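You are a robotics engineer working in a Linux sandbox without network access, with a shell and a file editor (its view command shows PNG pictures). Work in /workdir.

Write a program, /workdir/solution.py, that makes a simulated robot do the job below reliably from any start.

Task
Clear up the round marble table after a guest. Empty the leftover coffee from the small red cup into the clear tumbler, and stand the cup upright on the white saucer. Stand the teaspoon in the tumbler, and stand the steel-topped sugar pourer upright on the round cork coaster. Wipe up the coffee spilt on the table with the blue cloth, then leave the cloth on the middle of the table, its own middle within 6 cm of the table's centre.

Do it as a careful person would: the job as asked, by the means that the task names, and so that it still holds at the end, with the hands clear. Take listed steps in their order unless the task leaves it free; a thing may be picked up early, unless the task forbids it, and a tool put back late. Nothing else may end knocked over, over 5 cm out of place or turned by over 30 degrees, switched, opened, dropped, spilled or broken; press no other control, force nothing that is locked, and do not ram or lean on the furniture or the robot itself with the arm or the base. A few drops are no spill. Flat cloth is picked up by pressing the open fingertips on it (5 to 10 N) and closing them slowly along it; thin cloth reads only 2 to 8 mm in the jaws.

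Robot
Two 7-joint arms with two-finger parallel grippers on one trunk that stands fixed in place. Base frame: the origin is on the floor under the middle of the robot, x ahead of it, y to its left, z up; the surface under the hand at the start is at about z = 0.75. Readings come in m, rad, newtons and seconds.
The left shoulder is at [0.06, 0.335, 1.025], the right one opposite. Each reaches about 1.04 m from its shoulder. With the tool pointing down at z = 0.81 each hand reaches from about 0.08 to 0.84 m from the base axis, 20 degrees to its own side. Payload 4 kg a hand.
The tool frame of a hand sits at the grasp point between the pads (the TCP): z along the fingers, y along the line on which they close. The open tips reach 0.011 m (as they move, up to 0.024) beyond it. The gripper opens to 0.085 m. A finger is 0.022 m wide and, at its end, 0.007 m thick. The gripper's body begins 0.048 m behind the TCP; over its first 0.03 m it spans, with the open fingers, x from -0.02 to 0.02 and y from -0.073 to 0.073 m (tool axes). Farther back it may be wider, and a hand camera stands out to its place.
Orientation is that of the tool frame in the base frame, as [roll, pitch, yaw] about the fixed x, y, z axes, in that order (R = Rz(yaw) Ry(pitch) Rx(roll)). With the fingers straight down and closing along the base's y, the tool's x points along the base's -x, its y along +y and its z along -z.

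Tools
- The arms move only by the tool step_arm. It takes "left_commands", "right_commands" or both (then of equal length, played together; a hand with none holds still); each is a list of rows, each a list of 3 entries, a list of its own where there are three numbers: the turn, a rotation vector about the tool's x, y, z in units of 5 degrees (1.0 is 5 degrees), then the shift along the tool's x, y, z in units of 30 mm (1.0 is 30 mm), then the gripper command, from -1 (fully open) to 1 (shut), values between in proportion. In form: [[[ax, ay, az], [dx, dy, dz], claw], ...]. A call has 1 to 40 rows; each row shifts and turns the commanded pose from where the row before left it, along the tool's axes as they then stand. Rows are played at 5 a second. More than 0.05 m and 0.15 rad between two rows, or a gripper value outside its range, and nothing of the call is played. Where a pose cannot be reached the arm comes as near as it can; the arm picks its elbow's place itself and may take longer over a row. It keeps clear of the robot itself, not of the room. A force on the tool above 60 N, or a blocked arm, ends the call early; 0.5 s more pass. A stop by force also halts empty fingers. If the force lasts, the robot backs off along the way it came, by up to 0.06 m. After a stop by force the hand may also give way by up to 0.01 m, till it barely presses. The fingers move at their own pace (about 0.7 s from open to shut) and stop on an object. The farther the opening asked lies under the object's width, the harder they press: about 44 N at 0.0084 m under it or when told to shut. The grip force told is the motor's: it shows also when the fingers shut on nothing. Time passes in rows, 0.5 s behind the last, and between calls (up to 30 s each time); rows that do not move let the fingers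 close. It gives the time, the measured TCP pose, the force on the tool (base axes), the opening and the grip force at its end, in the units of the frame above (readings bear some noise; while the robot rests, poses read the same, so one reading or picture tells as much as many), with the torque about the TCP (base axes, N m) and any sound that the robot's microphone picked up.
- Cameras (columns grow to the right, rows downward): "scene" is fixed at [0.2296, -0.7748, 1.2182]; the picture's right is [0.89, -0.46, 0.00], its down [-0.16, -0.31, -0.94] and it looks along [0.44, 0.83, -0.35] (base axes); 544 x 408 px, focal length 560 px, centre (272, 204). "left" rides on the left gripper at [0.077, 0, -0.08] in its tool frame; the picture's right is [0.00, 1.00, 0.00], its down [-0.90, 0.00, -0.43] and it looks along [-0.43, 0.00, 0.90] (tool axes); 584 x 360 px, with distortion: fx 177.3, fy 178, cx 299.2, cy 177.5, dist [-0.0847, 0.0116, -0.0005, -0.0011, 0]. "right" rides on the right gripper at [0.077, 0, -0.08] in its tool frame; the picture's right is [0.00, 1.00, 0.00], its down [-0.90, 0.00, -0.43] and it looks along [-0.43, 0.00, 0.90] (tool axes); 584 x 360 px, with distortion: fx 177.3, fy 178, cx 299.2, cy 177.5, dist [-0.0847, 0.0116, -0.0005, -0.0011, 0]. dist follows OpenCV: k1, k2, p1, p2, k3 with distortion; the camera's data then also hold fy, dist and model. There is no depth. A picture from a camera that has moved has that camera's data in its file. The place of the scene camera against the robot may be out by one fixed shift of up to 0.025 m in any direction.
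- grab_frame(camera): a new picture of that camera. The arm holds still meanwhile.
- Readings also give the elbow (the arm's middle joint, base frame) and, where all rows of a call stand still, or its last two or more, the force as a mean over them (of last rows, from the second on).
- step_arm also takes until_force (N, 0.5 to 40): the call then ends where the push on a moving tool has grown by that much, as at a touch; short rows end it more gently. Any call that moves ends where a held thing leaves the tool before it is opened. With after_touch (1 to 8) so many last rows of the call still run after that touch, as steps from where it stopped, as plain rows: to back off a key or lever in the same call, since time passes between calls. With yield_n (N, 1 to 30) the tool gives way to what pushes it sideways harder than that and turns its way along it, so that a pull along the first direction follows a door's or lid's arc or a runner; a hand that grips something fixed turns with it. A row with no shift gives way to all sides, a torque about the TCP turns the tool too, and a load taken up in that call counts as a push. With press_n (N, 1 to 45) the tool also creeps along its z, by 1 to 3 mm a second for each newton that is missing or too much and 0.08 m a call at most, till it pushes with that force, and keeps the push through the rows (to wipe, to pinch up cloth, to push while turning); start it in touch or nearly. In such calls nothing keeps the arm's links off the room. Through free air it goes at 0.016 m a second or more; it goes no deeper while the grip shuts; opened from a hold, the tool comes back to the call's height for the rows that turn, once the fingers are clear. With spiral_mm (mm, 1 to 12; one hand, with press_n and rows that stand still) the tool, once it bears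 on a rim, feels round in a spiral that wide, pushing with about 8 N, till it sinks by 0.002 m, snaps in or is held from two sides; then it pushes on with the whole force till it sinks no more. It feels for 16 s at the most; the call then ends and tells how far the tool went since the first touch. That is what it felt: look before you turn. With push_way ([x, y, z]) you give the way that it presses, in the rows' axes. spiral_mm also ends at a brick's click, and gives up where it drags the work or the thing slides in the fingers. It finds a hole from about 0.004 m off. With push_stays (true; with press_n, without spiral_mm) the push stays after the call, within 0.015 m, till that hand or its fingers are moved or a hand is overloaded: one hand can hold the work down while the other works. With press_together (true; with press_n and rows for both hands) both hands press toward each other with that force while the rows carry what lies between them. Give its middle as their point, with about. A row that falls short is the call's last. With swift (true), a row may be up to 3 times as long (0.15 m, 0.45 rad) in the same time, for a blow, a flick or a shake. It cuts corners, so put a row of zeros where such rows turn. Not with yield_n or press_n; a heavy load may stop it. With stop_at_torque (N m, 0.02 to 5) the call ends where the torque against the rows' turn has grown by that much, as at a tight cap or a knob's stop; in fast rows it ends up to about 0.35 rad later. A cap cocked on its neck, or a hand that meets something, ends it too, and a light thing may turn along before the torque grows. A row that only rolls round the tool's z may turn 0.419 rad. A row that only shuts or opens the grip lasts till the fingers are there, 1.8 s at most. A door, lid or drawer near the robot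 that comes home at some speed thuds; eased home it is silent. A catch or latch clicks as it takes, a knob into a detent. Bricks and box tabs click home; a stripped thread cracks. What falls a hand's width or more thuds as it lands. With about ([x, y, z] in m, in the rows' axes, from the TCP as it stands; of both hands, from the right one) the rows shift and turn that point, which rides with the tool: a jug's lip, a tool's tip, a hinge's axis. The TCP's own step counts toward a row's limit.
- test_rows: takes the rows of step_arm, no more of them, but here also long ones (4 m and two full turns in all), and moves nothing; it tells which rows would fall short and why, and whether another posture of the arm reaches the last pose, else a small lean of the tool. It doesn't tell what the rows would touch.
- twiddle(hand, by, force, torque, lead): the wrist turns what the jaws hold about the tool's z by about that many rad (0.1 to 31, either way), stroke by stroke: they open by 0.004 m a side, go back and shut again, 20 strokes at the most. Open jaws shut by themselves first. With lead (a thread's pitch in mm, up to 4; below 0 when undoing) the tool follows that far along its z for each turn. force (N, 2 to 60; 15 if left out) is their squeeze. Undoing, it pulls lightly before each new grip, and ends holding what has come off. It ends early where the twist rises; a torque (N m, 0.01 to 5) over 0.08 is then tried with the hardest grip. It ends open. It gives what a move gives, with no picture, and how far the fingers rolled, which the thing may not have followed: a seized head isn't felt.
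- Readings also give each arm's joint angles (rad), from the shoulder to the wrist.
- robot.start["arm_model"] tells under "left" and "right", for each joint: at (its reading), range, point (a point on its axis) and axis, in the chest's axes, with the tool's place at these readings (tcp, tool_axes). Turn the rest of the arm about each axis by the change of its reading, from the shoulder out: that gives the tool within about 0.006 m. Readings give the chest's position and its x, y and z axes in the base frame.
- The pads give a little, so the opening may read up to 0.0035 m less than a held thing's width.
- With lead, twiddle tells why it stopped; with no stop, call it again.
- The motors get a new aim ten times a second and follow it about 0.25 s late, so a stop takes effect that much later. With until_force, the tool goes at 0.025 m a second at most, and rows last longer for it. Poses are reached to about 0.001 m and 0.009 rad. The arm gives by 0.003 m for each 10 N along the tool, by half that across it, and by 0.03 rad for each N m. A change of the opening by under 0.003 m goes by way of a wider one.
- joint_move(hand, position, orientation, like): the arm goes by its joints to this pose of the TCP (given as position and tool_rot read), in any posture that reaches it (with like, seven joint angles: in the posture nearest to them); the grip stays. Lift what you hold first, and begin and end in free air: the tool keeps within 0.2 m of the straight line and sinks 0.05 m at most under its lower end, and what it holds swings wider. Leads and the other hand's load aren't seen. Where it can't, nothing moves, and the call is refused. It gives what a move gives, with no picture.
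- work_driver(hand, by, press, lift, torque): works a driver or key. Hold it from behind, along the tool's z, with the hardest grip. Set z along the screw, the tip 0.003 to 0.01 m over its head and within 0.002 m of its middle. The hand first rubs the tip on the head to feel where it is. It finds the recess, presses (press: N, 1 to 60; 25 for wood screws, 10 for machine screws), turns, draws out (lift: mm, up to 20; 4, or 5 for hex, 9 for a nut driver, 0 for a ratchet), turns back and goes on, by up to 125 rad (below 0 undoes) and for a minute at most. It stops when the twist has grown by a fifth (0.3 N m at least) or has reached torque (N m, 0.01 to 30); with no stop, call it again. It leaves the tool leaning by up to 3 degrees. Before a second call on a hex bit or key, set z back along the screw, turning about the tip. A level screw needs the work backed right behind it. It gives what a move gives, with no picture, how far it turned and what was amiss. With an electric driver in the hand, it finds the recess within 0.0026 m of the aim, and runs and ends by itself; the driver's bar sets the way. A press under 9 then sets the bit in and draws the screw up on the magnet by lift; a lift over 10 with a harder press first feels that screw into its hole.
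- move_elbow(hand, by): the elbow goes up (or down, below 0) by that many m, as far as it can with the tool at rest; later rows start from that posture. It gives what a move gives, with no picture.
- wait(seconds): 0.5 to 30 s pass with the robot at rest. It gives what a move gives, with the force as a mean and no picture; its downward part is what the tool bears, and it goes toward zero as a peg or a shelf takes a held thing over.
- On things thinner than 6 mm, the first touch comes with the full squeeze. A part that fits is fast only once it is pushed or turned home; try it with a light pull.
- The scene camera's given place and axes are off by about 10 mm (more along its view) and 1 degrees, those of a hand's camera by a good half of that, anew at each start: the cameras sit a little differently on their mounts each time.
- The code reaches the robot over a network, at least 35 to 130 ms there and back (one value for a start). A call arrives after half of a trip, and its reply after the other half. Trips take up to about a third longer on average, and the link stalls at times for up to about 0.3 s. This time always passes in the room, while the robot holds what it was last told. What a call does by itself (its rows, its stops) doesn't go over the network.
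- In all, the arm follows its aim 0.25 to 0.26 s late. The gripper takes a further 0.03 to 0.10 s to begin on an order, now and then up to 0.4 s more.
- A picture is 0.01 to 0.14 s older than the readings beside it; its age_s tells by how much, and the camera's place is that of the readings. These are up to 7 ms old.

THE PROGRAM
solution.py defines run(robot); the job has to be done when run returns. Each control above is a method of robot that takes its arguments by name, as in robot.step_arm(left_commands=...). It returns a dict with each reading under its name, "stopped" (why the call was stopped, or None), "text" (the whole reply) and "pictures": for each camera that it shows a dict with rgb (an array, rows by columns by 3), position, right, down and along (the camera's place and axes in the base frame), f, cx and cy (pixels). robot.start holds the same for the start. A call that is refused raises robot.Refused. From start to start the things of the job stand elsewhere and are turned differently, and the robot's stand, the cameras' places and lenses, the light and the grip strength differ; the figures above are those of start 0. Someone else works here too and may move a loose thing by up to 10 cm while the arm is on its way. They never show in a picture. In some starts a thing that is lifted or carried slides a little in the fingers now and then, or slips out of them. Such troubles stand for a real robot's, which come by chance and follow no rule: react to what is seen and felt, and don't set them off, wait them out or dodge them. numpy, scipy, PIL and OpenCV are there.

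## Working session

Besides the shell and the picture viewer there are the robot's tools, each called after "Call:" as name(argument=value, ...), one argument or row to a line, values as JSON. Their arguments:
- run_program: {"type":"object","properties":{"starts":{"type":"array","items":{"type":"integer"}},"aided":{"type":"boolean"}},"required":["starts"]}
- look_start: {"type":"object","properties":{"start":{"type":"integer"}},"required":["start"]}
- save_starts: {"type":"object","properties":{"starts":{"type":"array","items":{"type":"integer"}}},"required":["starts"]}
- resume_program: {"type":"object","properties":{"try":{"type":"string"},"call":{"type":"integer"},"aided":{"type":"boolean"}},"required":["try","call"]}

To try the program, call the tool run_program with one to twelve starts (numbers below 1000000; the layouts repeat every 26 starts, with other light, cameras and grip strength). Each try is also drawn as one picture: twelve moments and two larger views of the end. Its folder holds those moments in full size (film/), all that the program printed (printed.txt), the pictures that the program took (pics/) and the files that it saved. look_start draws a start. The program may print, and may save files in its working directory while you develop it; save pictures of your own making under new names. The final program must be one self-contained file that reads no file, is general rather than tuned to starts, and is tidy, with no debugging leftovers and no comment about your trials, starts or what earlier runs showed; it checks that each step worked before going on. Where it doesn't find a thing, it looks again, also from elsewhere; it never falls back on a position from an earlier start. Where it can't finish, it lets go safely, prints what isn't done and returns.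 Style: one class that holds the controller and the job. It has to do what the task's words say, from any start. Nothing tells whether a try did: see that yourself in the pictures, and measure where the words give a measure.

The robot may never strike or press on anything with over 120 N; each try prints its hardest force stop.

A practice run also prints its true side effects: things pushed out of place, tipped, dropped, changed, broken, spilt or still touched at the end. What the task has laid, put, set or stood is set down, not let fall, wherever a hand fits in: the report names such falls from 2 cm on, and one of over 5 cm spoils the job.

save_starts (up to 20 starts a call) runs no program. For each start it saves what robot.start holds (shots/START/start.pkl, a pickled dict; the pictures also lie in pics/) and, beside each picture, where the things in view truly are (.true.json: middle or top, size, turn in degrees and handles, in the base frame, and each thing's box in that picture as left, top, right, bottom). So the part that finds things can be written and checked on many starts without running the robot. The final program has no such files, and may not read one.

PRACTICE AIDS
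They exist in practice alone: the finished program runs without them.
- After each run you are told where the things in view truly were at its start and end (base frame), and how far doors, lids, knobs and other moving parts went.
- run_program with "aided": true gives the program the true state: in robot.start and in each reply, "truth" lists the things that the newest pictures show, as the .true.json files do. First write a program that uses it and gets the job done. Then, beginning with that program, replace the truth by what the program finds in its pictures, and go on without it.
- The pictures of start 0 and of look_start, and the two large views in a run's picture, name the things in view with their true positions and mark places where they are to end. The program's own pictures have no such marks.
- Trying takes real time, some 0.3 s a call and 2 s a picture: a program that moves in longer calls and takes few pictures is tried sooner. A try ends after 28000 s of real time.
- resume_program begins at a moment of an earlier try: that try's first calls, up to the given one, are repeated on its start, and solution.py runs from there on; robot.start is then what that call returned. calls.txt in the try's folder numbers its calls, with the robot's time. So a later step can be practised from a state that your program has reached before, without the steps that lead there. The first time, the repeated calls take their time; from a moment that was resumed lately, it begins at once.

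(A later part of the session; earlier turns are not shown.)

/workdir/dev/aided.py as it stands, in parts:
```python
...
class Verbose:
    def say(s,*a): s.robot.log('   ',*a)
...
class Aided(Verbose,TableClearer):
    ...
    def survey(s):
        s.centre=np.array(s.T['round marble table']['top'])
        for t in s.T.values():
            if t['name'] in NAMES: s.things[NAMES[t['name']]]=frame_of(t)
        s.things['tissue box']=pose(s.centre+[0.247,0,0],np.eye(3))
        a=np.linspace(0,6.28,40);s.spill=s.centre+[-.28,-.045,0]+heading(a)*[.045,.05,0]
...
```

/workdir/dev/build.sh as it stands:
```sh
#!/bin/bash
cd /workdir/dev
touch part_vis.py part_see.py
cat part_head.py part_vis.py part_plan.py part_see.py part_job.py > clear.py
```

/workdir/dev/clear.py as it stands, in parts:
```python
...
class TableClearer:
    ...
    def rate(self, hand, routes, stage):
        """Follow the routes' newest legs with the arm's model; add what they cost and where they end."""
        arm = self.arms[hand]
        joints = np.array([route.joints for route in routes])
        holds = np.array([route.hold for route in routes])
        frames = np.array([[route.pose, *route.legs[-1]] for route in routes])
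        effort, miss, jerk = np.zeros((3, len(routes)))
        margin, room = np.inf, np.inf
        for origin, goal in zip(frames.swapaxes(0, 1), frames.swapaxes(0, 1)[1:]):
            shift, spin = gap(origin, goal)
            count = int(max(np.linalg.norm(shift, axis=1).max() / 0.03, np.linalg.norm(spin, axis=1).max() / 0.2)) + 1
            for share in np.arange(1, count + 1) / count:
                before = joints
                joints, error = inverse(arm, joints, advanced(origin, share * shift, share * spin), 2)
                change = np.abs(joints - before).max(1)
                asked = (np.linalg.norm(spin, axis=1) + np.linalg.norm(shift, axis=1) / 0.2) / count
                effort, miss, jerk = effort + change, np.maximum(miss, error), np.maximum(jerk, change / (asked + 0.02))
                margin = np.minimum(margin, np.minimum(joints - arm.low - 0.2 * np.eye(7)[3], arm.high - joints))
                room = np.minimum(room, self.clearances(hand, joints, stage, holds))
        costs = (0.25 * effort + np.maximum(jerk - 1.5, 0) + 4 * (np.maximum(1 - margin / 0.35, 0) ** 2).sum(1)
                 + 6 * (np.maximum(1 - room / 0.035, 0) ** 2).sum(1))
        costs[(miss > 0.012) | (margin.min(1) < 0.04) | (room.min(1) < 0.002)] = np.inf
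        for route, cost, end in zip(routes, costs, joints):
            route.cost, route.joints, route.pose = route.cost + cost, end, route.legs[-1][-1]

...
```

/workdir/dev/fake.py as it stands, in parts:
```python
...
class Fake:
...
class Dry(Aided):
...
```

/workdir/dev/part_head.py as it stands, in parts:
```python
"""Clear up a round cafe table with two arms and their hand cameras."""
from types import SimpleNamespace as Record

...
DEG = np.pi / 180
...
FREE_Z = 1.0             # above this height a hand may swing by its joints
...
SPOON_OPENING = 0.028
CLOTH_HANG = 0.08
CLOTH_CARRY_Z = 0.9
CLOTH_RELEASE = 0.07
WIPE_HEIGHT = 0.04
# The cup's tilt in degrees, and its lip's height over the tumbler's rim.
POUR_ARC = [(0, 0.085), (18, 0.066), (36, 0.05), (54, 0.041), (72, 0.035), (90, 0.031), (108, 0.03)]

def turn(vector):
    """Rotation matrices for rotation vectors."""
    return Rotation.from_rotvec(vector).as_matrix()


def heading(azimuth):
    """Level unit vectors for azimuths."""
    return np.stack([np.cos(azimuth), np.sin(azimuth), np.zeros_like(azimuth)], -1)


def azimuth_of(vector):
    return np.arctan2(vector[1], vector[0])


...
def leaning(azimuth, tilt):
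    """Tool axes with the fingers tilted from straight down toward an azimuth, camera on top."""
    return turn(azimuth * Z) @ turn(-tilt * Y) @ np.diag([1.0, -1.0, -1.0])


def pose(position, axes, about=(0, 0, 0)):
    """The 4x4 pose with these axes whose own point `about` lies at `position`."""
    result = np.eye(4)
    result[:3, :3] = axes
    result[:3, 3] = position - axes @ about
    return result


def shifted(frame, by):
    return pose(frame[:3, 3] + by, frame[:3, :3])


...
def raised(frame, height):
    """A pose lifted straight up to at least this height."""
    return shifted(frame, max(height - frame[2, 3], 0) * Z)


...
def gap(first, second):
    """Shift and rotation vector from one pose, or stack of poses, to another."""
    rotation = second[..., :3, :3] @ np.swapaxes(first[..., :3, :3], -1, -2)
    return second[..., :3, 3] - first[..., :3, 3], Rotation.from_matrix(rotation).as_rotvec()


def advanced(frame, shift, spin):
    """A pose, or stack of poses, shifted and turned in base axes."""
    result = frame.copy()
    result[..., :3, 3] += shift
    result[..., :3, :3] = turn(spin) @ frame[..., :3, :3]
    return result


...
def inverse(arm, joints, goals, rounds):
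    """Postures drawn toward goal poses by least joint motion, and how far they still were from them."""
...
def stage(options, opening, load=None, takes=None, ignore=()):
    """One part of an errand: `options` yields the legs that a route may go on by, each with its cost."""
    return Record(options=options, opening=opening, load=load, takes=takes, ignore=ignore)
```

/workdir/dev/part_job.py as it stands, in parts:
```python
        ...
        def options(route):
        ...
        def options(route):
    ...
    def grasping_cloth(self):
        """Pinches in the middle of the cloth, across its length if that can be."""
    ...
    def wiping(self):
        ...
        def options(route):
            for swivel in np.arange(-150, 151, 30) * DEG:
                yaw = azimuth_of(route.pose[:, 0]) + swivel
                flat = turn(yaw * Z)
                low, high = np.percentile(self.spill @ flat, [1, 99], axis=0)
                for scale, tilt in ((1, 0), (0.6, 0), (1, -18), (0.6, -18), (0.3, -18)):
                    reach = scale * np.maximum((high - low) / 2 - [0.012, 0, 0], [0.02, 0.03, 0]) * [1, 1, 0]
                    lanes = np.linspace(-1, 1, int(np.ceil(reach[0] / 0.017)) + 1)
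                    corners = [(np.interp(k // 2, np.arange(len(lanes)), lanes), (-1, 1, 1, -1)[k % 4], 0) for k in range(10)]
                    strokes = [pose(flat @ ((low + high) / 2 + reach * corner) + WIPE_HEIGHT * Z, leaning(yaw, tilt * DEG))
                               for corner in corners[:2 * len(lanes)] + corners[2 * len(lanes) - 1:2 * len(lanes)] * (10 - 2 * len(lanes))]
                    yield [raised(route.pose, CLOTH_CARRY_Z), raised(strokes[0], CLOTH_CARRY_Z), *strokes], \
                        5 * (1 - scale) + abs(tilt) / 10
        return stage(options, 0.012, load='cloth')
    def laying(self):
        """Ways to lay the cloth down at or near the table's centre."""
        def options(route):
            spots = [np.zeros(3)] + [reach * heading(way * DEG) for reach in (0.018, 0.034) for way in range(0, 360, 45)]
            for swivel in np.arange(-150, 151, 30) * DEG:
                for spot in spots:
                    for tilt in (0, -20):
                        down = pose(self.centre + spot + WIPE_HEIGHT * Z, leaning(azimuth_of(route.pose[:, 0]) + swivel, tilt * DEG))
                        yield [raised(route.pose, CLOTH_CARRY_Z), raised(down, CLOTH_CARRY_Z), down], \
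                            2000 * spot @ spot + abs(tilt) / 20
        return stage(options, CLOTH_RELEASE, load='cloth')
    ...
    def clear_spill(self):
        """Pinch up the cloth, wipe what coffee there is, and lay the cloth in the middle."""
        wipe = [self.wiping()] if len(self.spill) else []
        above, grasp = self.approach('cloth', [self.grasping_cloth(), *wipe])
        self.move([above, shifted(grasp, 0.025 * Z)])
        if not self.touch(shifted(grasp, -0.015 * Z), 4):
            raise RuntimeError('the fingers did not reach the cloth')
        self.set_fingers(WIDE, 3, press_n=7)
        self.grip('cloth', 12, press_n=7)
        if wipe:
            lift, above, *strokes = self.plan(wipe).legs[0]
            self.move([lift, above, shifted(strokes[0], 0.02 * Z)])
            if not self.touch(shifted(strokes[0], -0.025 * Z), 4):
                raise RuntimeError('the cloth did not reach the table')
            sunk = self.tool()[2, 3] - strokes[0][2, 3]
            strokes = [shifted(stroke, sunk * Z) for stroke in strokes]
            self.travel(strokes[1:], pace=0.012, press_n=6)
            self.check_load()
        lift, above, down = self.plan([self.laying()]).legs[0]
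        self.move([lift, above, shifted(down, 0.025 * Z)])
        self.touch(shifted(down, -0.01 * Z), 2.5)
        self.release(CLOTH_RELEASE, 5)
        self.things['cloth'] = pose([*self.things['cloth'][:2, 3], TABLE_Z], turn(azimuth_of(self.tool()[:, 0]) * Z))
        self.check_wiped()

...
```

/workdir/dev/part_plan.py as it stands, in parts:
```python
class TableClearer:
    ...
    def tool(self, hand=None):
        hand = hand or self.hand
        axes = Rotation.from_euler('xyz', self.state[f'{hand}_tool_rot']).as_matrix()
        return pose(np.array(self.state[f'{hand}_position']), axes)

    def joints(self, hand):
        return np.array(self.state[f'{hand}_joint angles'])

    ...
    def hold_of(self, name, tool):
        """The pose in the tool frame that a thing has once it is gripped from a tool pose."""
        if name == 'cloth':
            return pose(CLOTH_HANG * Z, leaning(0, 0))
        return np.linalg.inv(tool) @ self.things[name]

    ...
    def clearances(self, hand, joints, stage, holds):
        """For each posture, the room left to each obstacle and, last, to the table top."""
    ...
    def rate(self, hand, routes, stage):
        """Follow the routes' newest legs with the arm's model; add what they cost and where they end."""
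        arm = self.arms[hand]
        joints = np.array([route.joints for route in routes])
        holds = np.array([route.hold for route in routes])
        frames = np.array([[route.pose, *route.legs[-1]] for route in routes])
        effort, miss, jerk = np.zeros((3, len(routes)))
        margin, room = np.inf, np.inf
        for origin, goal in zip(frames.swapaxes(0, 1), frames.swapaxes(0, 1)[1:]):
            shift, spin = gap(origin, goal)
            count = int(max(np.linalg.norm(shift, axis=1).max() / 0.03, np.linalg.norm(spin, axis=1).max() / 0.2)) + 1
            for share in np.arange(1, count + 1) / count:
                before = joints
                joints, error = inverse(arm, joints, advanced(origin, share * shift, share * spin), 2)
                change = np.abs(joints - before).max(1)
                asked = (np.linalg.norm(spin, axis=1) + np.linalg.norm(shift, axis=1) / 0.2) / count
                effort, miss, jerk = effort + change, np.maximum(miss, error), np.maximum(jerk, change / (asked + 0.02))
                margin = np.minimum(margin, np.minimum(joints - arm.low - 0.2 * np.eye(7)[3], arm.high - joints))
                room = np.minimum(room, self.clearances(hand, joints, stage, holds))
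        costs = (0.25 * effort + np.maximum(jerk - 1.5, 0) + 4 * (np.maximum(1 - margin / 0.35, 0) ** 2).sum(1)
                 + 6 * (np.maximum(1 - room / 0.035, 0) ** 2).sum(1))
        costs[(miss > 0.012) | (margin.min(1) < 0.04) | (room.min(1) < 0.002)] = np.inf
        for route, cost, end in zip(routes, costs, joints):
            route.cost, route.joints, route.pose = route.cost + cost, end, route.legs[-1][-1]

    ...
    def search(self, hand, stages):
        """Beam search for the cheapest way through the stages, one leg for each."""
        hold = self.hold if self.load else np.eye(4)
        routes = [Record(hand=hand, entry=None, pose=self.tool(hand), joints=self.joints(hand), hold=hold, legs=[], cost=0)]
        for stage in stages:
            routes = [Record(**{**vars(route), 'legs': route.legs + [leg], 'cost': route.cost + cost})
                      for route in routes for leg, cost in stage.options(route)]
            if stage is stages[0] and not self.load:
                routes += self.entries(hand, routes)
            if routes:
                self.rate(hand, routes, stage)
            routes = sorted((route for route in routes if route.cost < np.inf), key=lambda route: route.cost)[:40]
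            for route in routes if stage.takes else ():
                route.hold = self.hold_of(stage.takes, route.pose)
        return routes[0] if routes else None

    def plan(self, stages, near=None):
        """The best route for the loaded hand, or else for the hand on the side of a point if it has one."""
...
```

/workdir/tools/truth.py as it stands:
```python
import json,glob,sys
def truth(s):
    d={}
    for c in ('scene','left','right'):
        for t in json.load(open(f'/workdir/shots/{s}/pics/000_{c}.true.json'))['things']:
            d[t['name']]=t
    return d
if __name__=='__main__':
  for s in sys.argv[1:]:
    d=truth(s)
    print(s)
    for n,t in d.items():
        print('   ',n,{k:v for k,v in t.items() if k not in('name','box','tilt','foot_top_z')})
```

```bash
cd /workdir && export OMP_NUM_THREADS=1 OPENBLAS_NUM_THREADS=1 && (python3 dev/fake.py 0 1 2 3 4 5 6 > /tmp/f1.txt 2>&1 &  python3 dev/fake.py 0 7 8 9 10 11 12 > /tmp/f2.txt 2>&1; wait); cat /tmp/f1.txt /tmp/f2.txt | grep -v "^    plan \['\(tipping\|standing\|dipping\|wiping\)" | sed "s/'//g" | cut -c1-170
```

```text
The table is cleared.
== start 1 time 151.6
    plan [grasping_round, tipping, righting, standing, leaving] right cost 7.13 direct cpu 7.7 [(66, 40), (-64, 68), (116, 40), (56, 40), (56, 40)]
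    plan [grasping_spoon, dipping, leaving] right cost 4.86 entry cpu 1.4 [(-15, 0), (120, 73), (120, 73)]
    plan [grasping_round, standing, leaving] left cost 1.20 direct cpu 2.7 [(-48, 40), (-68, 40), (-68, 40)]
    plan [grasping_cloth, wiping] left cost 8.50 entry cpu 5.0 [(-42, 0), (-162, 18)]
    plan [laying] left cost 1.50 direct cpu 0.3 [(-12, 0)]
    cloth off 0.018
Not done: wipe the table and leave the cloth in the middle.
== start 2 time 140.2
    plan [grasping_round, tipping, righting, standing, leaving] right cost 6.91 direct cpu 6.0 [(75, 54), (-55, 54), (125, 54), (85, 54), (85, 54)]
    plan [grasping_spoon, dipping, leaving] right cost 2.59 entry cpu 1.2 [(-43, 0), (-15, 73), (-15, 73)]
    plan [grasping_round, standing, leaving] left cost 1.19 direct cpu 2.5 [(-48, 40), (-68, 40), (-68, 40)]
    plan [grasping_cloth, wiping] left cost 5.41 entry cpu 4.8 [(-42, 0), (-102, 0)]
    PLAN FAILED [laying]
    TROUBLE there is no clear way for the arm
The table is cleared.
== start 3 time 158.4
    plan [grasping_round, tipping, righting, standing, leaving] right cost 6.89 direct cpu 5.6 [(50, 40), (-80, 68), (100, 40), (60, 40), (60, 40)]
    plan [grasping_spoon, dipping, leaving] right cost 2.37 entry cpu 1.6 [(-169, 0), (105, 73), (105, 73)]
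    plan [grasping_round, standing, leaving] left cost 1.34 direct cpu 2.5 [(-96, 54), (-56, 54), (-56, 54)]
    plan [grasping_cloth, wiping] left cost 1.91 entry cpu 4.4 [(-42, 0), (-102, 0)]
    plan [laying] left cost 0.64 direct cpu 0.2 [(-162, 0)]
    cloth off 0.0
Not done: wipe the table and leave the cloth in the middle.
== start 4 time 150.6
    plan [grasping_round, tipping, righting, standing, leaving] right cost 7.87 entry cpu 6.0 [(-29, 40), (105, 72), (-29, 40), (-49, 40), (-49, 40)]
    plan [grasping_spoon, dipping, leaving] right cost 2.74 entry cpu 1.2 [(17, 0), (120, 73), (120, 73)]
    plan [grasping_round, standing, leaving] left cost 1.08 direct cpu 2.4 [(-72, 40), (-72, 40), (-72, 40)]
    plan [grasping_cloth, wiping] left cost 2.27 entry cpu 4.1 [(-42, 0), (-102, 0)]
    PLAN FAILED [laying]
    TROUBLE there is no clear way for the arm
Not done: wipe the table and leave the cloth in the middle.
== start 5 time 142.2
    plan [grasping_round, tipping, righting, standing, leaving] right cost 7.58 direct cpu 4.5 [(104, 54), (-76, 54), (104, 54), (64, 54), (64, 54)]
    plan [grasping_spoon, dipping, leaving] right cost 7.96 entry cpu 1.1 [(80, 14), (105, 74), (105, 74)]
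    plan [grasping_round, standing, leaving] left cost 1.16 direct cpu 2.2 [(-48, 40), (-48, 40), (-48, 40)]
    plan [grasping_cloth, wiping] left cost 8.80 entry cpu 4.2 [(138, 0), (-72, 0)]
    PLAN FAILED [laying]
    TROUBLE there is no clear way for the arm
Not done: wipe the table and leave the cloth in the middle.
== start 6 time 150.0
    plan [grasping_round, tipping, righting, standing, leaving] right cost 7.80 entry cpu 4.9 [(-46, 40), (113, 72), (-21, 40), (-41, 40), (-41, 40)]
    plan [grasping_spoon, dipping, leaving] right cost 2.66 entry cpu 1.2 [(130, 0), (120, 73), (120, 73)]
    plan [grasping_round, standing, leaving] left cost 1.12 direct cpu 2.7 [(-48, 40), (-68, 40), (-68, 40)]
    plan [grasping_cloth, wiping] left cost 1.91 entry cpu 4.8 [(-42, 0), (-102, 0)]
    PLAN FAILED [laying]
    TROUBLE there is no clear way for the arm
Not done: wipe the table and leave the cloth in the middle.
== start 7 time 143.4
    plan [grasping_round, tipping, righting, standing, leaving] right cost 6.54 direct cpu 7.0 [(103, 40), (-56, 72), (78, 40), (58, 40), (58, 40)]
    plan [grasping_spoon, dipping, leaving] right cost 3.31 entry cpu 1.2 [(-174, 0), (105, 73), (105, 73)]
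    plan [grasping_round, standing, leaving] left cost 1.09 direct cpu 2.4 [(-48, 40), (-68, 40), (-68, 40)]
    plan [grasping_cloth, wiping] left cost 1.88 entry cpu 4.5 [(-42, 0), (-72, 0)]
    PLAN FAILED [laying]
    TROUBLE there is no clear way for the arm
Not done: wipe the table and leave the cloth in the middle.
== start 8 time 150.4
    plan [grasping_round, tipping, righting, standing, leaving] right cost 8.79 entry cpu 3.5 [(-28, 40), (106, 72), (-28, 40), (12, 40), (12, 40)]
    plan [grasping_spoon, dipping, leaving] right cost 2.46 entry cpu 1.2 [(161, 0), (105, 73), (105, 73)]
    plan [grasping_round, standing, leaving] left cost 1.10 direct cpu 2.4 [(-72, 40), (-52, 40), (-52, 40)]
    plan [grasping_cloth, wiping] left cost 4.05 entry cpu 4.7 [(-42, 0), (-102, 0)]
    PLAN FAILED [laying]
    TROUBLE there is no clear way for the arm
The table is cleared.
== start 9 time 153.0
    plan [grasping_round, tipping, righting, standing, leaving] right cost 13.47 entry cpu 1.0 [(-51, 40), (-68, 84), (24, 40), (4, 40), (4, 40)]
    plan [grasping_spoon, dipping, leaving] right cost 1.85 direct cpu 1.3 [(-99, 0), (-60, 73), (-60, 73)]
    plan [grasping_round, standing, leaving] left cost 1.25 direct cpu 2.5 [(-72, 40), (-52, 40), (-52, 40)]
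    plan [grasping_cloth, wiping] left cost 1.83 entry cpu 4.8 [(138, 0), (108, 0)]
    plan [laying] left cost 1.06 direct cpu 0.3 [(138, 0)]
    cloth off 0.018
The table is cleared.
== start 10 time 154.4
    plan [grasping_round, tipping, righting, standing, leaving] right cost 6.70 direct cpu 5.7 [(76, 40), (-79, 68), (101, 40), (61, 40), (61, 40)]
    plan [grasping_spoon, dipping, leaving] right cost 2.36 entry cpu 1.2 [(-112, 0), (-90, 73), (-90, 73)]
    plan [grasping_round, standing, leaving] left cost 1.29 direct cpu 2.3 [(-72, 54), (-52, 54), (-52, 54)]
    plan [grasping_cloth, wiping] left cost 1.88 entry cpu 4.9 [(-42, 0), (-102, 0)]
    plan [laying] left cost 2.13 direct cpu 0.3 [(-42, 0)]
    cloth off 0.0
Not done: wipe the table and leave the cloth in the middle.
== start 11 time 147.8
    plan [grasping_round, tipping, righting, standing, leaving] right cost 7.19 direct cpu 6.2 [(5, 40), (97, 84), (5, 40), (-15, 40), (-15, 40)]
    plan [grasping_spoon, dipping, leaving] right cost 2.71 direct cpu 1.0 [(-78, 8), (-37, 73), (-37, 73)]
    plan [grasping_round, standing, leaving] left cost 1.16 direct cpu 2.7 [(-48, 54), (-68, 54), (-68, 54)]
    plan [grasping_cloth, wiping] left cost 1.84 entry cpu 4.5 [(138, 0), (108, 0)]
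    PLAN FAILED [laying]
    TROUBLE there is no clear way for the arm
The table is cleared.
== start 12 time 154.4
    plan [grasping_round, tipping, righting, standing, leaving] right cost 7.38 direct cpu 4.7 [(88, 40), (-88, 72), (138, 40), (78, 40), (78, 40)]
    plan [grasping_spoon, dipping, leaving] right cost 2.95 entry cpu 1.2 [(168, 8), (-68, 73), (-68, 73)]
    plan [grasping_round, standing, leaving] left cost 1.26 direct cpu 2.3 [(-48, 40), (-68, 40), (-68, 40)]
    plan [grasping_cloth, wiping] left cost 1.85 entry cpu 4.6 [(-42, 0), (-102, 0)]
    plan [laying] left cost 3.19 direct cpu 0.3 [(168, 0)]
    cloth off 0.018
```

```bash
cd /workdir && export OMP_NUM_THREADS=1 OPENBLAS_NUM_THREADS=1 && sed -i 's/CLOTH_CARRY_Z = 0.9$/CLOTH_CARRY_Z = 0.98/' dev/part_head.py && python3 - <<'E'
p='/workdir/dev/aided.py';s=open(p).read()
s=s.replace("""        return r
class Aided""","""        # clearance and joint margin of the first leg
        arm=s.arms[r.hand];q=np.array([r.entry[1] if r.entry else s.joints(r.hand)]);P=r.entry[0] if r.entry else s.tool(r.hand)
        hold=s.hold if s.load else np.eye(4);room=np.inf;Q=[]
        for g in r.legs[0]:
            sh,sp=gap(P,g)
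            for k in range(1,9):
                q,_=inverse(arm,q,advanced(P,sh*k/8,sp*k/8)[None],3);Q.append(q[0]);room=np.minimum(room,s.clearances(r.hand,q,stages[0],hold[None])[0])
            P=g
        names=['wall','other','own','post']+[n for n in s.things if n not in (stages[0].load,*stages[0].ignore)]+['table']
        Q=np.array(Q);m=np.minimum(Q-arm.low,arm.high-Q).min(0)
        s.say('      room',{n:int(v*1000) for n,v in zip(names,room) if v<.03},'margin',{j+1:round(float(v),2) for j,v in enumerate(m) if v<.3})
        return r
class Aided""")
open(p,'w').write(s)
E
dev/build.sh; (python3 dev/fake.py 0 0 2 4 5 > /tmp/f1.txt 2>&1 &  python3 dev/fake.py 0 6 7 9 11 > /tmp/f2.txt 2>&1; wait); cat /tmp/f1.txt /tmp/f2.txt | sed "s/'//g" | awk '/room/{printf "%s\n",$0;next} /plan/{printf "%s %s",$2,$0 ~ /x/ ? "" : "";for(i=1;i<=NF;i++) if($i=="cost") printf " %s",$(i+1);next} {print}' | grep -v "room {} margin {}" | cut -c1-170
```

```text
The table is cleared.
== start 0 time 162.2
[tipping,  6.56          room {tumbler: 14} margin {}
[dipping,  1.42          room {table: 23} margin {}
[grasping_round,  1.24          room {} margin {4: 0.3}
    cloth off 0.0
Not done: wipe the table and leave the cloth in the middle.
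== start 2 time 141.0
[tipping,  6.25          room {tumbler: 14} margin {}
[standing,  1.13          room {tumbler: 25} margin {}
[wiping]  4.22          room {tumbler: 16} margin {}
    PLAN FAILED [laying]
    TROUBLE there is no clear way for the arm
Not done: wipe the table and leave the cloth in the middle.
== start 4 time 149.6
[tipping,  6.40          room {tumbler: 14} margin {}
[grasping_round,  1.08          room {} margin {4: 0.29}
    PLAN FAILED [laying]
    TROUBLE there is no clear way for the arm
Not done: wipe the table and leave the cloth in the middle.
== start 5 time 139.8
[tipping,  6.86          room {tumbler: 14} margin {6: 0.21}
[standing,  1.09          room {tumbler: 25} margin {}
[grasping_spoon,  7.96          room {tumbler: 11} margin {}
[grasping_round,  1.16          room {} margin {4: 0.29}
[wiping]  6.44          room {standing spoon: 26} margin {}
    PLAN FAILED [laying]
    TROUBLE there is no clear way for the arm
Not done: wipe the table and leave the cloth in the middle.
== start 6 time 150.4
[tipping,  6.34          room {tumbler: 14} margin {}
[grasping_spoon,  2.66          room {} margin {4: 0.3}
[grasping_round,  1.12          room {} margin {4: 0.29}
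    PLAN FAILED [laying]
    TROUBLE there is no clear way for the arm
Not done: wipe the table and leave the cloth in the middle.
== start 7 time 144.2
[tipping,  6.25          room {tumbler: 14} margin {}
[standing,  1.08          room {tumbler: 25} margin {}
    PLAN FAILED [laying]
    TROUBLE there is no clear way for the arm
The table is cleared.
== start 9 time 154.8
[grasping_round,  13.47          room {tumbler: 7} margin {}
[tipping,  7.75          room {tumbler: 14} margin {4: 0.23}
[standing,  1.48          room {tumbler: 25} margin {}
[grasping_spoon,  1.85          room {tumbler: 23} margin {}
[grasping_round,  1.25          room {} margin {4: 0.28}
    cloth off 0.027
The table is cleared.
== start 11 time 158.6
[tipping,  6.62          room {tumbler: 14} margin {}
[grasping_round,  1.16          room {} margin {4: 0.28}
[laying]  6.11          room {tumbler: 19, coaster: 16, standing spoon: 20} margin {}
    cloth off 0.009
```

```bash
cd /workdir && export OMP_NUM_THREADS=1 OPENBLAS_NUM_THREADS=1 && cat > /tmp/dbg.py <<'E'
import sys,os;sys.path.insert(0,'/workdir/dev')
from fake import *
os.chdir('/tmp')
for n in (2,4,5,6,7):
    f=Fake(n);j=Dry(f);j.survey();T=j.things
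    T['cup']=shifted(T['saucer'],.009*Z);T['pourer']=shifted(T['coaster'],.006*Z);T.pop('spoon');a=105*DEG
    T['standing spoon']=pose(T['tumbler'][:3,3]+.03*heading(a),turn(a*Z))
    j.hand='left';j.load='cloth';j.hold=j.hold_of('cloth',None);st=j.laying()
    r=Record(pose=pose(j.centre,leaning(0,0)))
    G=np.array([l[-1] for l,c in st.options(r)])
    q,e=inverse(j.arms['left'],np.tile([.3,.5,0,1.5,0,1,0],(len(G),1)),G,30)
    room=j.clearances('left',q,st,np.tile(j.hold,(len(G),1,1)));k=np.argsort(-room.min(1))[:3]
    names=['wall','other','own','post']+[n for n in j.things if n!='cloth']+['table']
    for i in k: print(n,(G[i][:2,3]-j.centre[:2]),round(azimuth_of(G[i][:,0])/DEG),G[i][2,2].round(2),e[i].round(3),{a:int(v*1000) for a,v in zip(names,room[i]) if v<.03})
E
python3 /tmp/dbg.py
```

```text
2 [-0.013  0.013] -30 -0.94 0.0 {'cup': 28, 'saucer': 15, 'pourer': 11, 'coaster': 25}
2 [0.018 0.   ] -30 -0.94 0.027 {'cup': 25, 'saucer': 10, 'pourer': 14, 'coaster': 27}
2 [-0.024  0.024] -30 -0.94 0.0 {'pourer': 9, 'coaster': 22}
4 [ 0.024 -0.024] -60 -0.94 0.002 {'tumbler': 10, 'coaster': 24, 'standing spoon': 26}
4 [0.034 0.   ] -30 -1.0 0.0 {'tumbler': 5, 'pourer': 6, 'coaster': 21, 'standing spoon': 27}
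4 [0.034 0.   ] 150 -1.0 0.0 {'tumbler': 5, 'pourer': 6, 'coaster': 21, 'standing spoon': 16}
5 [0.034 0.   ] 120 -1.0 0.0 {}
5 [0.034 0.   ] -60 -1.0 0.0 {}
5 [0.034 0.   ] 90 -1.0 0.0 {}
6 [0.034 0.   ] 120 -1.0 0.0 {'tumbler': 15, 'pourer': 15, 'coaster': 13}
6 [0.034 0.   ] -60 -1.0 0.0 {'tumbler': 15, 'pourer': 15, 'coaster': 13}
6 [0.013 0.013] -30 -1.0 0.0 {'tumbler': 13, 'pourer': 17, 'coaster': 21, 'standing spoon': 17}
7 [0.034 0.   ] -90 -1.0 0.0 {'tumbler': 16, 'standing spoon': 28}
7 [0.034 0.   ] 90 -1.0 0.0 {'tumbler': 16, 'standing spoon': 28}
7 [0.034 0.   ] 150 -1.0 0.0 {'tumbler': 15, 'standing spoon': 15}
```

```bash
cd /workdir && export OMP_NUM_THREADS=1 OPENBLAS_NUM_THREADS=1 && sed 's/^        costs\[(miss/        if stage.options.__qualname__.find("laying")>0: print((miss>0.012).sum(),(margin.min(1)<0.04).sum(),(room<0.002).sum(0),len(miss),frames[0,:,:3,3],holds[0])\n&/' dev/clear.py > /tmp/clear.py && cd /tmp && sed "s#sys.path.insert(0,'/workdir/dev')#sys.path.insert(0,'/tmp')#" /workdir/dev/aided.py > /tmp/aided.py && sed "s#sys.path.insert(0,'/workdir/dev')#sys.path.insert(0,'/tmp')#" /workdir/dev/fake.py > /tmp/fake.py && python3 /tmp/fake.py 0 7 | grep -v "^    "; rm /tmp/clear.py /tmp/aided.py /tmp/fake.py
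```

```text
58 109 [  0   0   0   0   0 340   0   4   2   0 374   0] 374 [[0.341 0.005 0.765]
 [0.341 0.005 0.98 ]
 [0.653 0.1   0.98 ]
 [0.653 0.1   0.79 ]] [[ 1.    0.    0.    0.  ]
 [ 0.   -1.    0.    0.  ]
 [ 0.    0.   -1.    0.08]
 [ 0.    0.    0.    1.  ]]
Not done: wipe the table and leave the cloth in the middle.
== start 7 time 144.2
```

```bash
cd /workdir && export OMP_NUM_THREADS=1 OPENBLAS_NUM_THREADS=1 && python3 - <<'E'
p='/workdir/dev/part_head.py';s=open(p).read()
s=s.replace("CLOTH_CARRY_Z = 0.98\n","").replace("CLOTH_HANG = 0.08","CLOTH_HANG = 0.06").replace("CLOTH_RELEASE = 0.07","CLOTH_RELEASE = 0.06")
open(p,'w').write(s)
p='/workdir/dev/part_job.py';s=open(p).read()
s=s.replace("CLOTH_CARRY_Z","FREE_Z")
s=s.replace("""                    for tilt in (0, -20):
                        down = pose(self.centre + spot + WIPE_HEIGHT * Z, leaning(azimuth_of(route.pose[:, 0]) + swivel, tilt * DEG))
                        yield [raised(route.pose, FREE_Z), raised(down, FREE_Z), down], \\
                            2000 * spot @ spot + abs(tilt) / 20""","""                    for lean in CLOTH_LEANS:
                        down = pose(self.centre + spot + WIPE_HEIGHT * Z, leaning(azimuth_of(route.pose[:, 0]) + swivel, 0) @ turn(lean))
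                        yield [raised(route.pose, FREE_Z), raised(down, FREE_Z), down], \\
                            2000 * spot @ spot + 4 * np.linalg.norm(lean)""")
s=s.replace("""                for scale, tilt in ((1, 0), (0.6, 0), (1, -18), (0.6, -18), (0.3, -18)):""","""                for scale, lean in [(scale, lean) for scale in (1, 0.65, 0.3) for lean in CLOTH_LEANS]:""")
s=s.replace("""WIPE_HEIGHT * Z, leaning(yaw, tilt * DEG))""","""WIPE_HEIGHT * Z, leaning(yaw, 0) @ turn(lean))""")
s=s.replace("5 * (1 - scale) + abs(tilt) / 10","6 * (1 - scale) + 6 * np.linalg.norm(lean)")
s=s.replace("[self.grasping_cloth(), *wipe]","[self.grasping_cloth()]")
open(p,'w').write(s)
p='/workdir/dev/part_head.py';s=open(p).read()
s=s.replace("WIPE_HEIGHT = 0.04\n","WIPE_HEIGHT = 0.04\nCLOTH_LEANS = np.array([(0, 0, 0), (0, -18, 0), (0, 18, 0), (-14, 0, 0), (14, 0, 0)]) * DEG\n")
open(p,'w').write(s)
E
dev/build.sh; cat > /tmp/short.sh <<'E'
sed "s/'//g" | awk '/room/{printf "%s\n",$0;next} /plan/{printf "%s",$2;for(i=1;i<=NF;i++) if($i=="cost") printf " %s",$(i+1);next} {print}' | grep -v "room {} margin {\(4: 0.[23][0-9]*\)\?}" | grep -v "room {tumbler: \(14\|25\)} margin {}" | grep -v "is cleared" | tr -s ' ' | cut -c1-170
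E
(python3 dev/fake.py 0 0 1 2 3 4 5 6 > /tmp/f1.txt 2>&1 &  python3 dev/fake.py 0 7 8 9 10 11 12 > /tmp/f2.txt 2>&1; wait); cat /tmp/f1.txt /tmp/f2.txt | bash /tmp/short.sh
```

```text
Not done: wipe the table and leave the cloth in the middle.
== start 0 time 131.8
[dipping, 1.42 room {table: 23} margin {}
[grasping_cloth] 1.18 room {pourer: 22} margin {}
 PLAN FAILED [wiping]
 TROUBLE there is no clear way for the arm
== start 1 time 150.2
[wiping] 10.63 room {tumbler: 27, standing spoon: 11} margin {1: 0.15}
[laying] 3.68 room {} margin {1: 0.15}
 cloth off 0.004
== start 2 time 145.2
[wiping] 8.58 room {tumbler: 27} margin {1: 0.12}
[laying] 11.12 room {saucer: 19, pourer: 20, coaster: 4} margin {1: 0.12}
 cloth off 0.023
Not done: wipe the table and leave the cloth in the middle.
== start 3 time 130.0
[tipping, 6.48 room {tumbler: 14} margin {6: 0.3}
 PLAN FAILED [wiping]
 TROUBLE there is no clear way for the arm
Not done: wipe the table and leave the cloth in the middle.
== start 4 time 131.6
 PLAN FAILED [wiping]
 TROUBLE there is no clear way for the arm
Not done: wipe the table and leave the cloth in the middle.
== start 5 time 126.2
[tipping, 6.86 room {tumbler: 14} margin {6: 0.21}
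[grasping_spoon, 7.96 room {tumbler: 11} margin {}
 PLAN FAILED [wiping]
 TROUBLE there is no clear way for the arm
Not done: wipe the table and leave the cloth in the middle.
== start 6 time 131.2
 PLAN FAILED [wiping]
 TROUBLE there is no clear way for the arm
== start 7 time 151.6
[wiping] 5.41 room {} margin {1: 0.05}
[laying] 7.51 room {tumbler: 28, standing spoon: 26} margin {1: 0.05}
 cloth off 0.03
Not done: wipe the table and leave the cloth in the middle.
== start 8 time 132.0
[grasping_cloth] 0.88 room {pourer: 26} margin {}
 PLAN FAILED [wiping]
 TROUBLE there is no clear way for the arm
== start 9 time 146.4
[grasping_round, 13.47 room {tumbler: 7} margin {}
[tipping, 7.75 room {tumbler: 14} margin {4: 0.23}
[grasping_spoon, 1.85 room {tumbler: 23} margin {}
[grasping_cloth] 0.95 room {pourer: 26} margin {}
[wiping] 9.50 room {} margin {1: 0.07, 6: 0.27, 7: 0.25}
[laying] 7.61 room {} margin {1: 0.04, 7: 0.09}
 cloth off 0.001
Not done: wipe the table and leave the cloth in the middle.
== start 10 time 126.2
[grasping_spoon, 2.36 room {tumbler: 29} margin {}
[grasping_cloth] 0.79 room {} margin {1: 0.26}
 PLAN FAILED [wiping]
 TROUBLE there is no clear way for the arm
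== start 11 time 150.0
[grasping_cloth] 0.62 room {} margin {6: 0.3}
[wiping] 9.72 room {} margin {1: 0.05, 6: 0.22}
[laying] 9.69 room {tumbler: 23, coaster: 17} margin {1: 0.04, 7: 0.09}
 cloth off 0.001
Not done: wipe the table and leave the cloth in the middle.
== start 12 time 125.2
[tipping, 6.52 room {tumbler: 14} margin {6: 0.25}
[grasping_cloth] 0.83 room {} margin {1: 0.26}
 PLAN FAILED [wiping]
 TROUBLE there is no clear way for the arm
```

```bash
cd /workdir && export OMP_NUM_THREADS=1 OPENBLAS_NUM_THREADS=1 && python3 - <<'E'
p='/workdir/dev/part_job.py';s=open(p).read()
s=s.replace("[self.grasping_cloth()]","[self.grasping_cloth(), *wipe, self.laying()]")
s=s.replace("self.plan(wipe).legs[0]","self.plan([*wipe, self.laying()]).legs[0]")
open(p,'w').write(s)
p='/workdir/dev/part_plan.py';s=open(p).read()
s=s.replace("""            routes = [Record(**{**vars(route), 'legs': route.legs + [leg], 'cost': route.cost + cost})
                      for route in routes for leg, cost in stage.options(route)]
""","""            routes = list(islice((Record(**{**vars(route), 'legs': route.legs + [leg], 'cost': route.cost + cost})
                                  for route in routes for leg, cost in stage.options(route)), 2600))
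""")
s=s.replace("""costs = (0.25 * effort + np.maximum(jerk - 1.5, 0) +""","""costs = (0.25 * effort + np.maximum(jerk - 1.5, 0) + 0.04 * (joints[:, ::2] ** 2).sum(1)
                 +""")
s=s.replace(""" + 4 * (np.maximum(1 - margin / 0.35, 0) ** 2).sum(1)
                 + 6 *""",""" + 4 * (np.maximum(1 - margin / 0.35, 0) ** 2).sum(1) + 6 *""")
open(p,'w').write(s)
p='/workdir/dev/part_head.py';s=open(p).read()
s=s.replace("from types","from itertools import islice\nfrom types")
open(p,'w').write(s)
E
dev/build.sh; time (python3 dev/fake.py 0 0 1 2 3 4 5 6 > /tmp/f1.txt 2>&1 &  python3 dev/fake.py 0 7 8 9 10 11 12 > /tmp/f2.txt 2>&1; wait); cat /tmp/f1.txt /tmp/f2.txt | bash /tmp/short.sh
```

```text
== start 0 time 159.8
[dipping, 1.77 room {table: 23} margin {}
 cloth off 0.0
== start 1 time 151.8
[wiping, 7.91 room {standing spoon: 17} margin {}
 cloth off 0.018
== start 2 time 148.0
[laying] 7.31 room {tumbler: 26, saucer: 12, pourer: 26, coaster: 10} margin {}
 cloth off 0.018
== start 3 time 157.4
[tipping, 6.94 room {tumbler: 14} margin {6: 0.3}
 cloth off 0.0
== start 4 time 161.2
[grasping_cloth, 8.50 room {standing spoon: 28} margin {}
[wiping, 7.97 room {standing spoon: 28} margin {}
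[laying] 7.03 room {tumbler: 7, pourer: 16, coaster: 27, standing spoon: 28} margin {}
 cloth off 0.018
== start 5 time 146.8
[grasping_spoon, 8.42 room {cup: 25, tumbler: 11} margin {}
[wiping, 6.22 room {tumbler: 24} margin {}
 cloth off 0.0
== start 6 time 161.2
[tipping, 7.05 room {tumbler: 14} margin {4: 0.3}
[laying] 5.38 room {tumbler: 11, pourer: 18} margin {}
 cloth off 0.018
== start 7 time 155.0
[laying] 4.71 room {tumbler: 28, standing spoon: 26} margin {}
 cloth off 0.03
== start 8 time 148.2
[grasping_round, 9.44 room {spoon: 28} margin {4: 0.25}
[wiping, 4.17 room {tumbler: 29} margin {}
 cloth off 0.018
== start 9 time 156.2
[grasping_round, 13.83 room {tumbler: 7} margin {}
[tipping, 7.95 room {tumbler: 14} margin {4: 0.23}
[grasping_spoon, 2.36 room {tumbler: 27} margin {}
[dipping, 1.89 room {table: 23} margin {}
 cloth off 0.015
== start 10 time 153.2
[grasping_spoon, 3.13 room {tumbler: 29} margin {}
 cloth off 0.0
== start 11 time 155.8
[dipping, 2.16 room {table: 23} margin {}
[laying] 4.36 room {tumbler: 23, coaster: 17} margin {}
 cloth off 0.001
== start 12 time 154.0
[tipping, 7.38 room {tumbler: 14} margin {6: 0.25}
 cloth off 0.018
real	3m18.319s
user	5m4.907s
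sys	0m32.991s
```

```bash
cd /workdir && cat > solution.py <<'E'
import sys;sys.path.insert(0,'/workdir/dev')
from aided import run
E
```

```text
(no output)
```

Call:
run_program(
  starts=[0,4,5,9],
  aided=true,
)

```text
start 0: the program ran to its end; ended at 199 s after 81 calls; force stops 0; side effects: none; picture: runs/010_start0/film.png
truly, at the start (base frame, m): espresso cup middle [0.608, -0.295, 0.778], turned 150.0 degrees; tumbler middle [0.618, -0.113, 0.796], turned 118.0 degrees; saucer middle [0.773, -0.195, 0.76], turned -6.0 degrees; teaspoon middle [0.461, -0.126, 0.757], turned -157.0 degrees; sugar pourer middle [0.739, 0.284, 0.817], turned -174.0 degrees; coaster middle [0.611, 0.222, 0.753], turned 6.0 degrees; microfibre cloth middle [0.426, 0.197, 0.757]; round marble table top [0.603, 0.05, 0.75], turned -90.0 degrees
truly, at the end (base frame, m): espresso cup middle [0.77, -0.199, 0.784], turned -129.0 degrees; tumbler middle [0.618, -0.113, 0.796], turned 118.0 degrees; saucer middle [0.773, -0.195, 0.76], turned -6.0 degrees; teaspoon middle [0.627, -0.122, 0.817], turned 137.0 degrees; sugar pourer middle [0.611, 0.223, 0.823], turned 166.0 degrees; coaster middle [0.611, 0.222, 0.753], turned 6.0 degrees; microfibre cloth middle [0.599, 0.046, 0.772]; round marble table top [0.603, 0.05, 0.75], turned -90.0 degrees
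The table is cleared.

start 4: the program ran to its end; ended at 202 s after 83 calls; force stops 0; side effects: none; picture: runs/010_start4/film.png
truly, at the start (base frame, m): espresso cup middle [0.56, -0.219, 0.778], turned 151.0 degrees; tumbler middle [0.525, 0.02, 0.796], turned 153.0 degrees; saucer middle [0.736, -0.184, 0.76], turned -169.0 degrees; teaspoon middle [0.384, -0.136, 0.757], turned -163.0 degrees; sugar pourer middle [0.61, 0.323, 0.817], turned -61.0 degrees; coaster middle [0.688, 0.148, 0.753], turned 74.0 degrees; microfibre cloth middle [0.426, 0.197, 0.757]; round marble table top [0.603, 0.05, 0.75], turned -90.0 degrees
truly, at the end (base frame, m): espresso cup middle [0.74, -0.185, 0.784], turned 156.0 degrees; tumbler middle [0.525, 0.02, 0.796], turned 153.0 degrees; saucer middle [0.736, -0.184, 0.76], turned -169.0 degrees; teaspoon middle [0.519, 0.031, 0.817], turned -56.0 degrees; sugar pourer middle [0.688, 0.149, 0.823], turned -62.0 degrees; coaster middle [0.688, 0.148, 0.753], turned 74.0 degrees; microfibre cloth middle [0.616, 0.052, 0.772]; round marble table top [0.603, 0.05, 0.75], turned -90.0 degrees
The table is cleared.

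start 5: the program ran to its end; ended at 196 s after 93 calls; force stops 0; side effects: tissue box cloth was laid on the spill, not wiped over it; picture: runs/010_start5/film.png
truly, at the start (base frame, m): espresso cup middle [0.548, -0.243, 0.778], turned -56.0 degrees; tumbler middle [0.513, 0.018, 0.796], turned -85.0 degrees; saucer middle [0.801, -0.217, 0.76], turned -104.0 degrees; teaspoon middle [0.515, -0.073, 0.757], turned -10.0 degrees; sugar pourer middle [0.77, 0.341, 0.817], turned -176.0 degrees; coaster middle [0.843, 0.247, 0.753], turned -3.0 degrees; microfibre cloth middle [0.476, 0.197, 0.757]; round marble table top [0.653, 0.05, 0.75], turned -90.0 degrees
truly, at the end (base frame, m): espresso cup middle [0.807, -0.22, 0.784], turned -114.0 degrees; tumbler middle [0.513, 0.018, 0.796], turned -85.0 degrees; saucer middle [0.801, -0.217, 0.76], turned -104.0 degrees; teaspoon middle [0.507, 0.029, 0.818], turned -66.0 degrees; sugar pourer middle [0.843, 0.245, 0.823], turned -176.0 degrees; coaster middle [0.843, 0.247, 0.753], turned -3.0 degrees; microfibre cloth middle [0.65, 0.049, 0.774]; round marble table top [0.653, 0.05, 0.75], turned -90.0 degrees
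Trouble: the spoon is not in the fingers.
The table is cleared.

start 9: the program ran to its end; ended at 211 s after 95 calls; force stops 0; side effects: none; picture: runs/010_start9/film.png
truly, at the start (base frame, m): espresso cup middle [0.711, -0.058, 0.778], turned -83.0 degrees; tumbler middle [0.601, -0.119, 0.796], turned -112.0 degrees; saucer middle [0.869, -0.21, 0.76], turned -7.0 degrees; teaspoon middle [0.492, -0.179, 0.757], turned 81.0 degrees; sugar pourer middle [0.711, 0.213, 0.817], turned 70.0 degrees; coaster middle [0.803, 0.321, 0.753], turned -91.0 degrees; microfibre cloth middle [0.526, 0.197, 0.757]; round marble table top [0.703, 0.05, 0.75], turned -90.0 degrees
truly, at the end (base frame, m): espresso cup middle [0.871, -0.214, 0.784], turned -28.0 degrees; tumbler middle [0.601, -0.119, 0.796], turned -112.0 degrees; saucer middle [0.869, -0.21, 0.76], turned -7.0 degrees; teaspoon middle [0.608, -0.132, 0.816], turned 120.0 degrees; sugar pourer middle [0.803, 0.321, 0.823], turned 90.0 degrees; coaster middle [0.803, 0.321, 0.753], turned -91.0 degrees; microfibre cloth middle [0.699, 0.05, 0.77]; round marble table top [0.703, 0.05, 0.75], turned -90.0 degrees
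Trouble: the spoon is not in the fingers.
The table is cleared.
```

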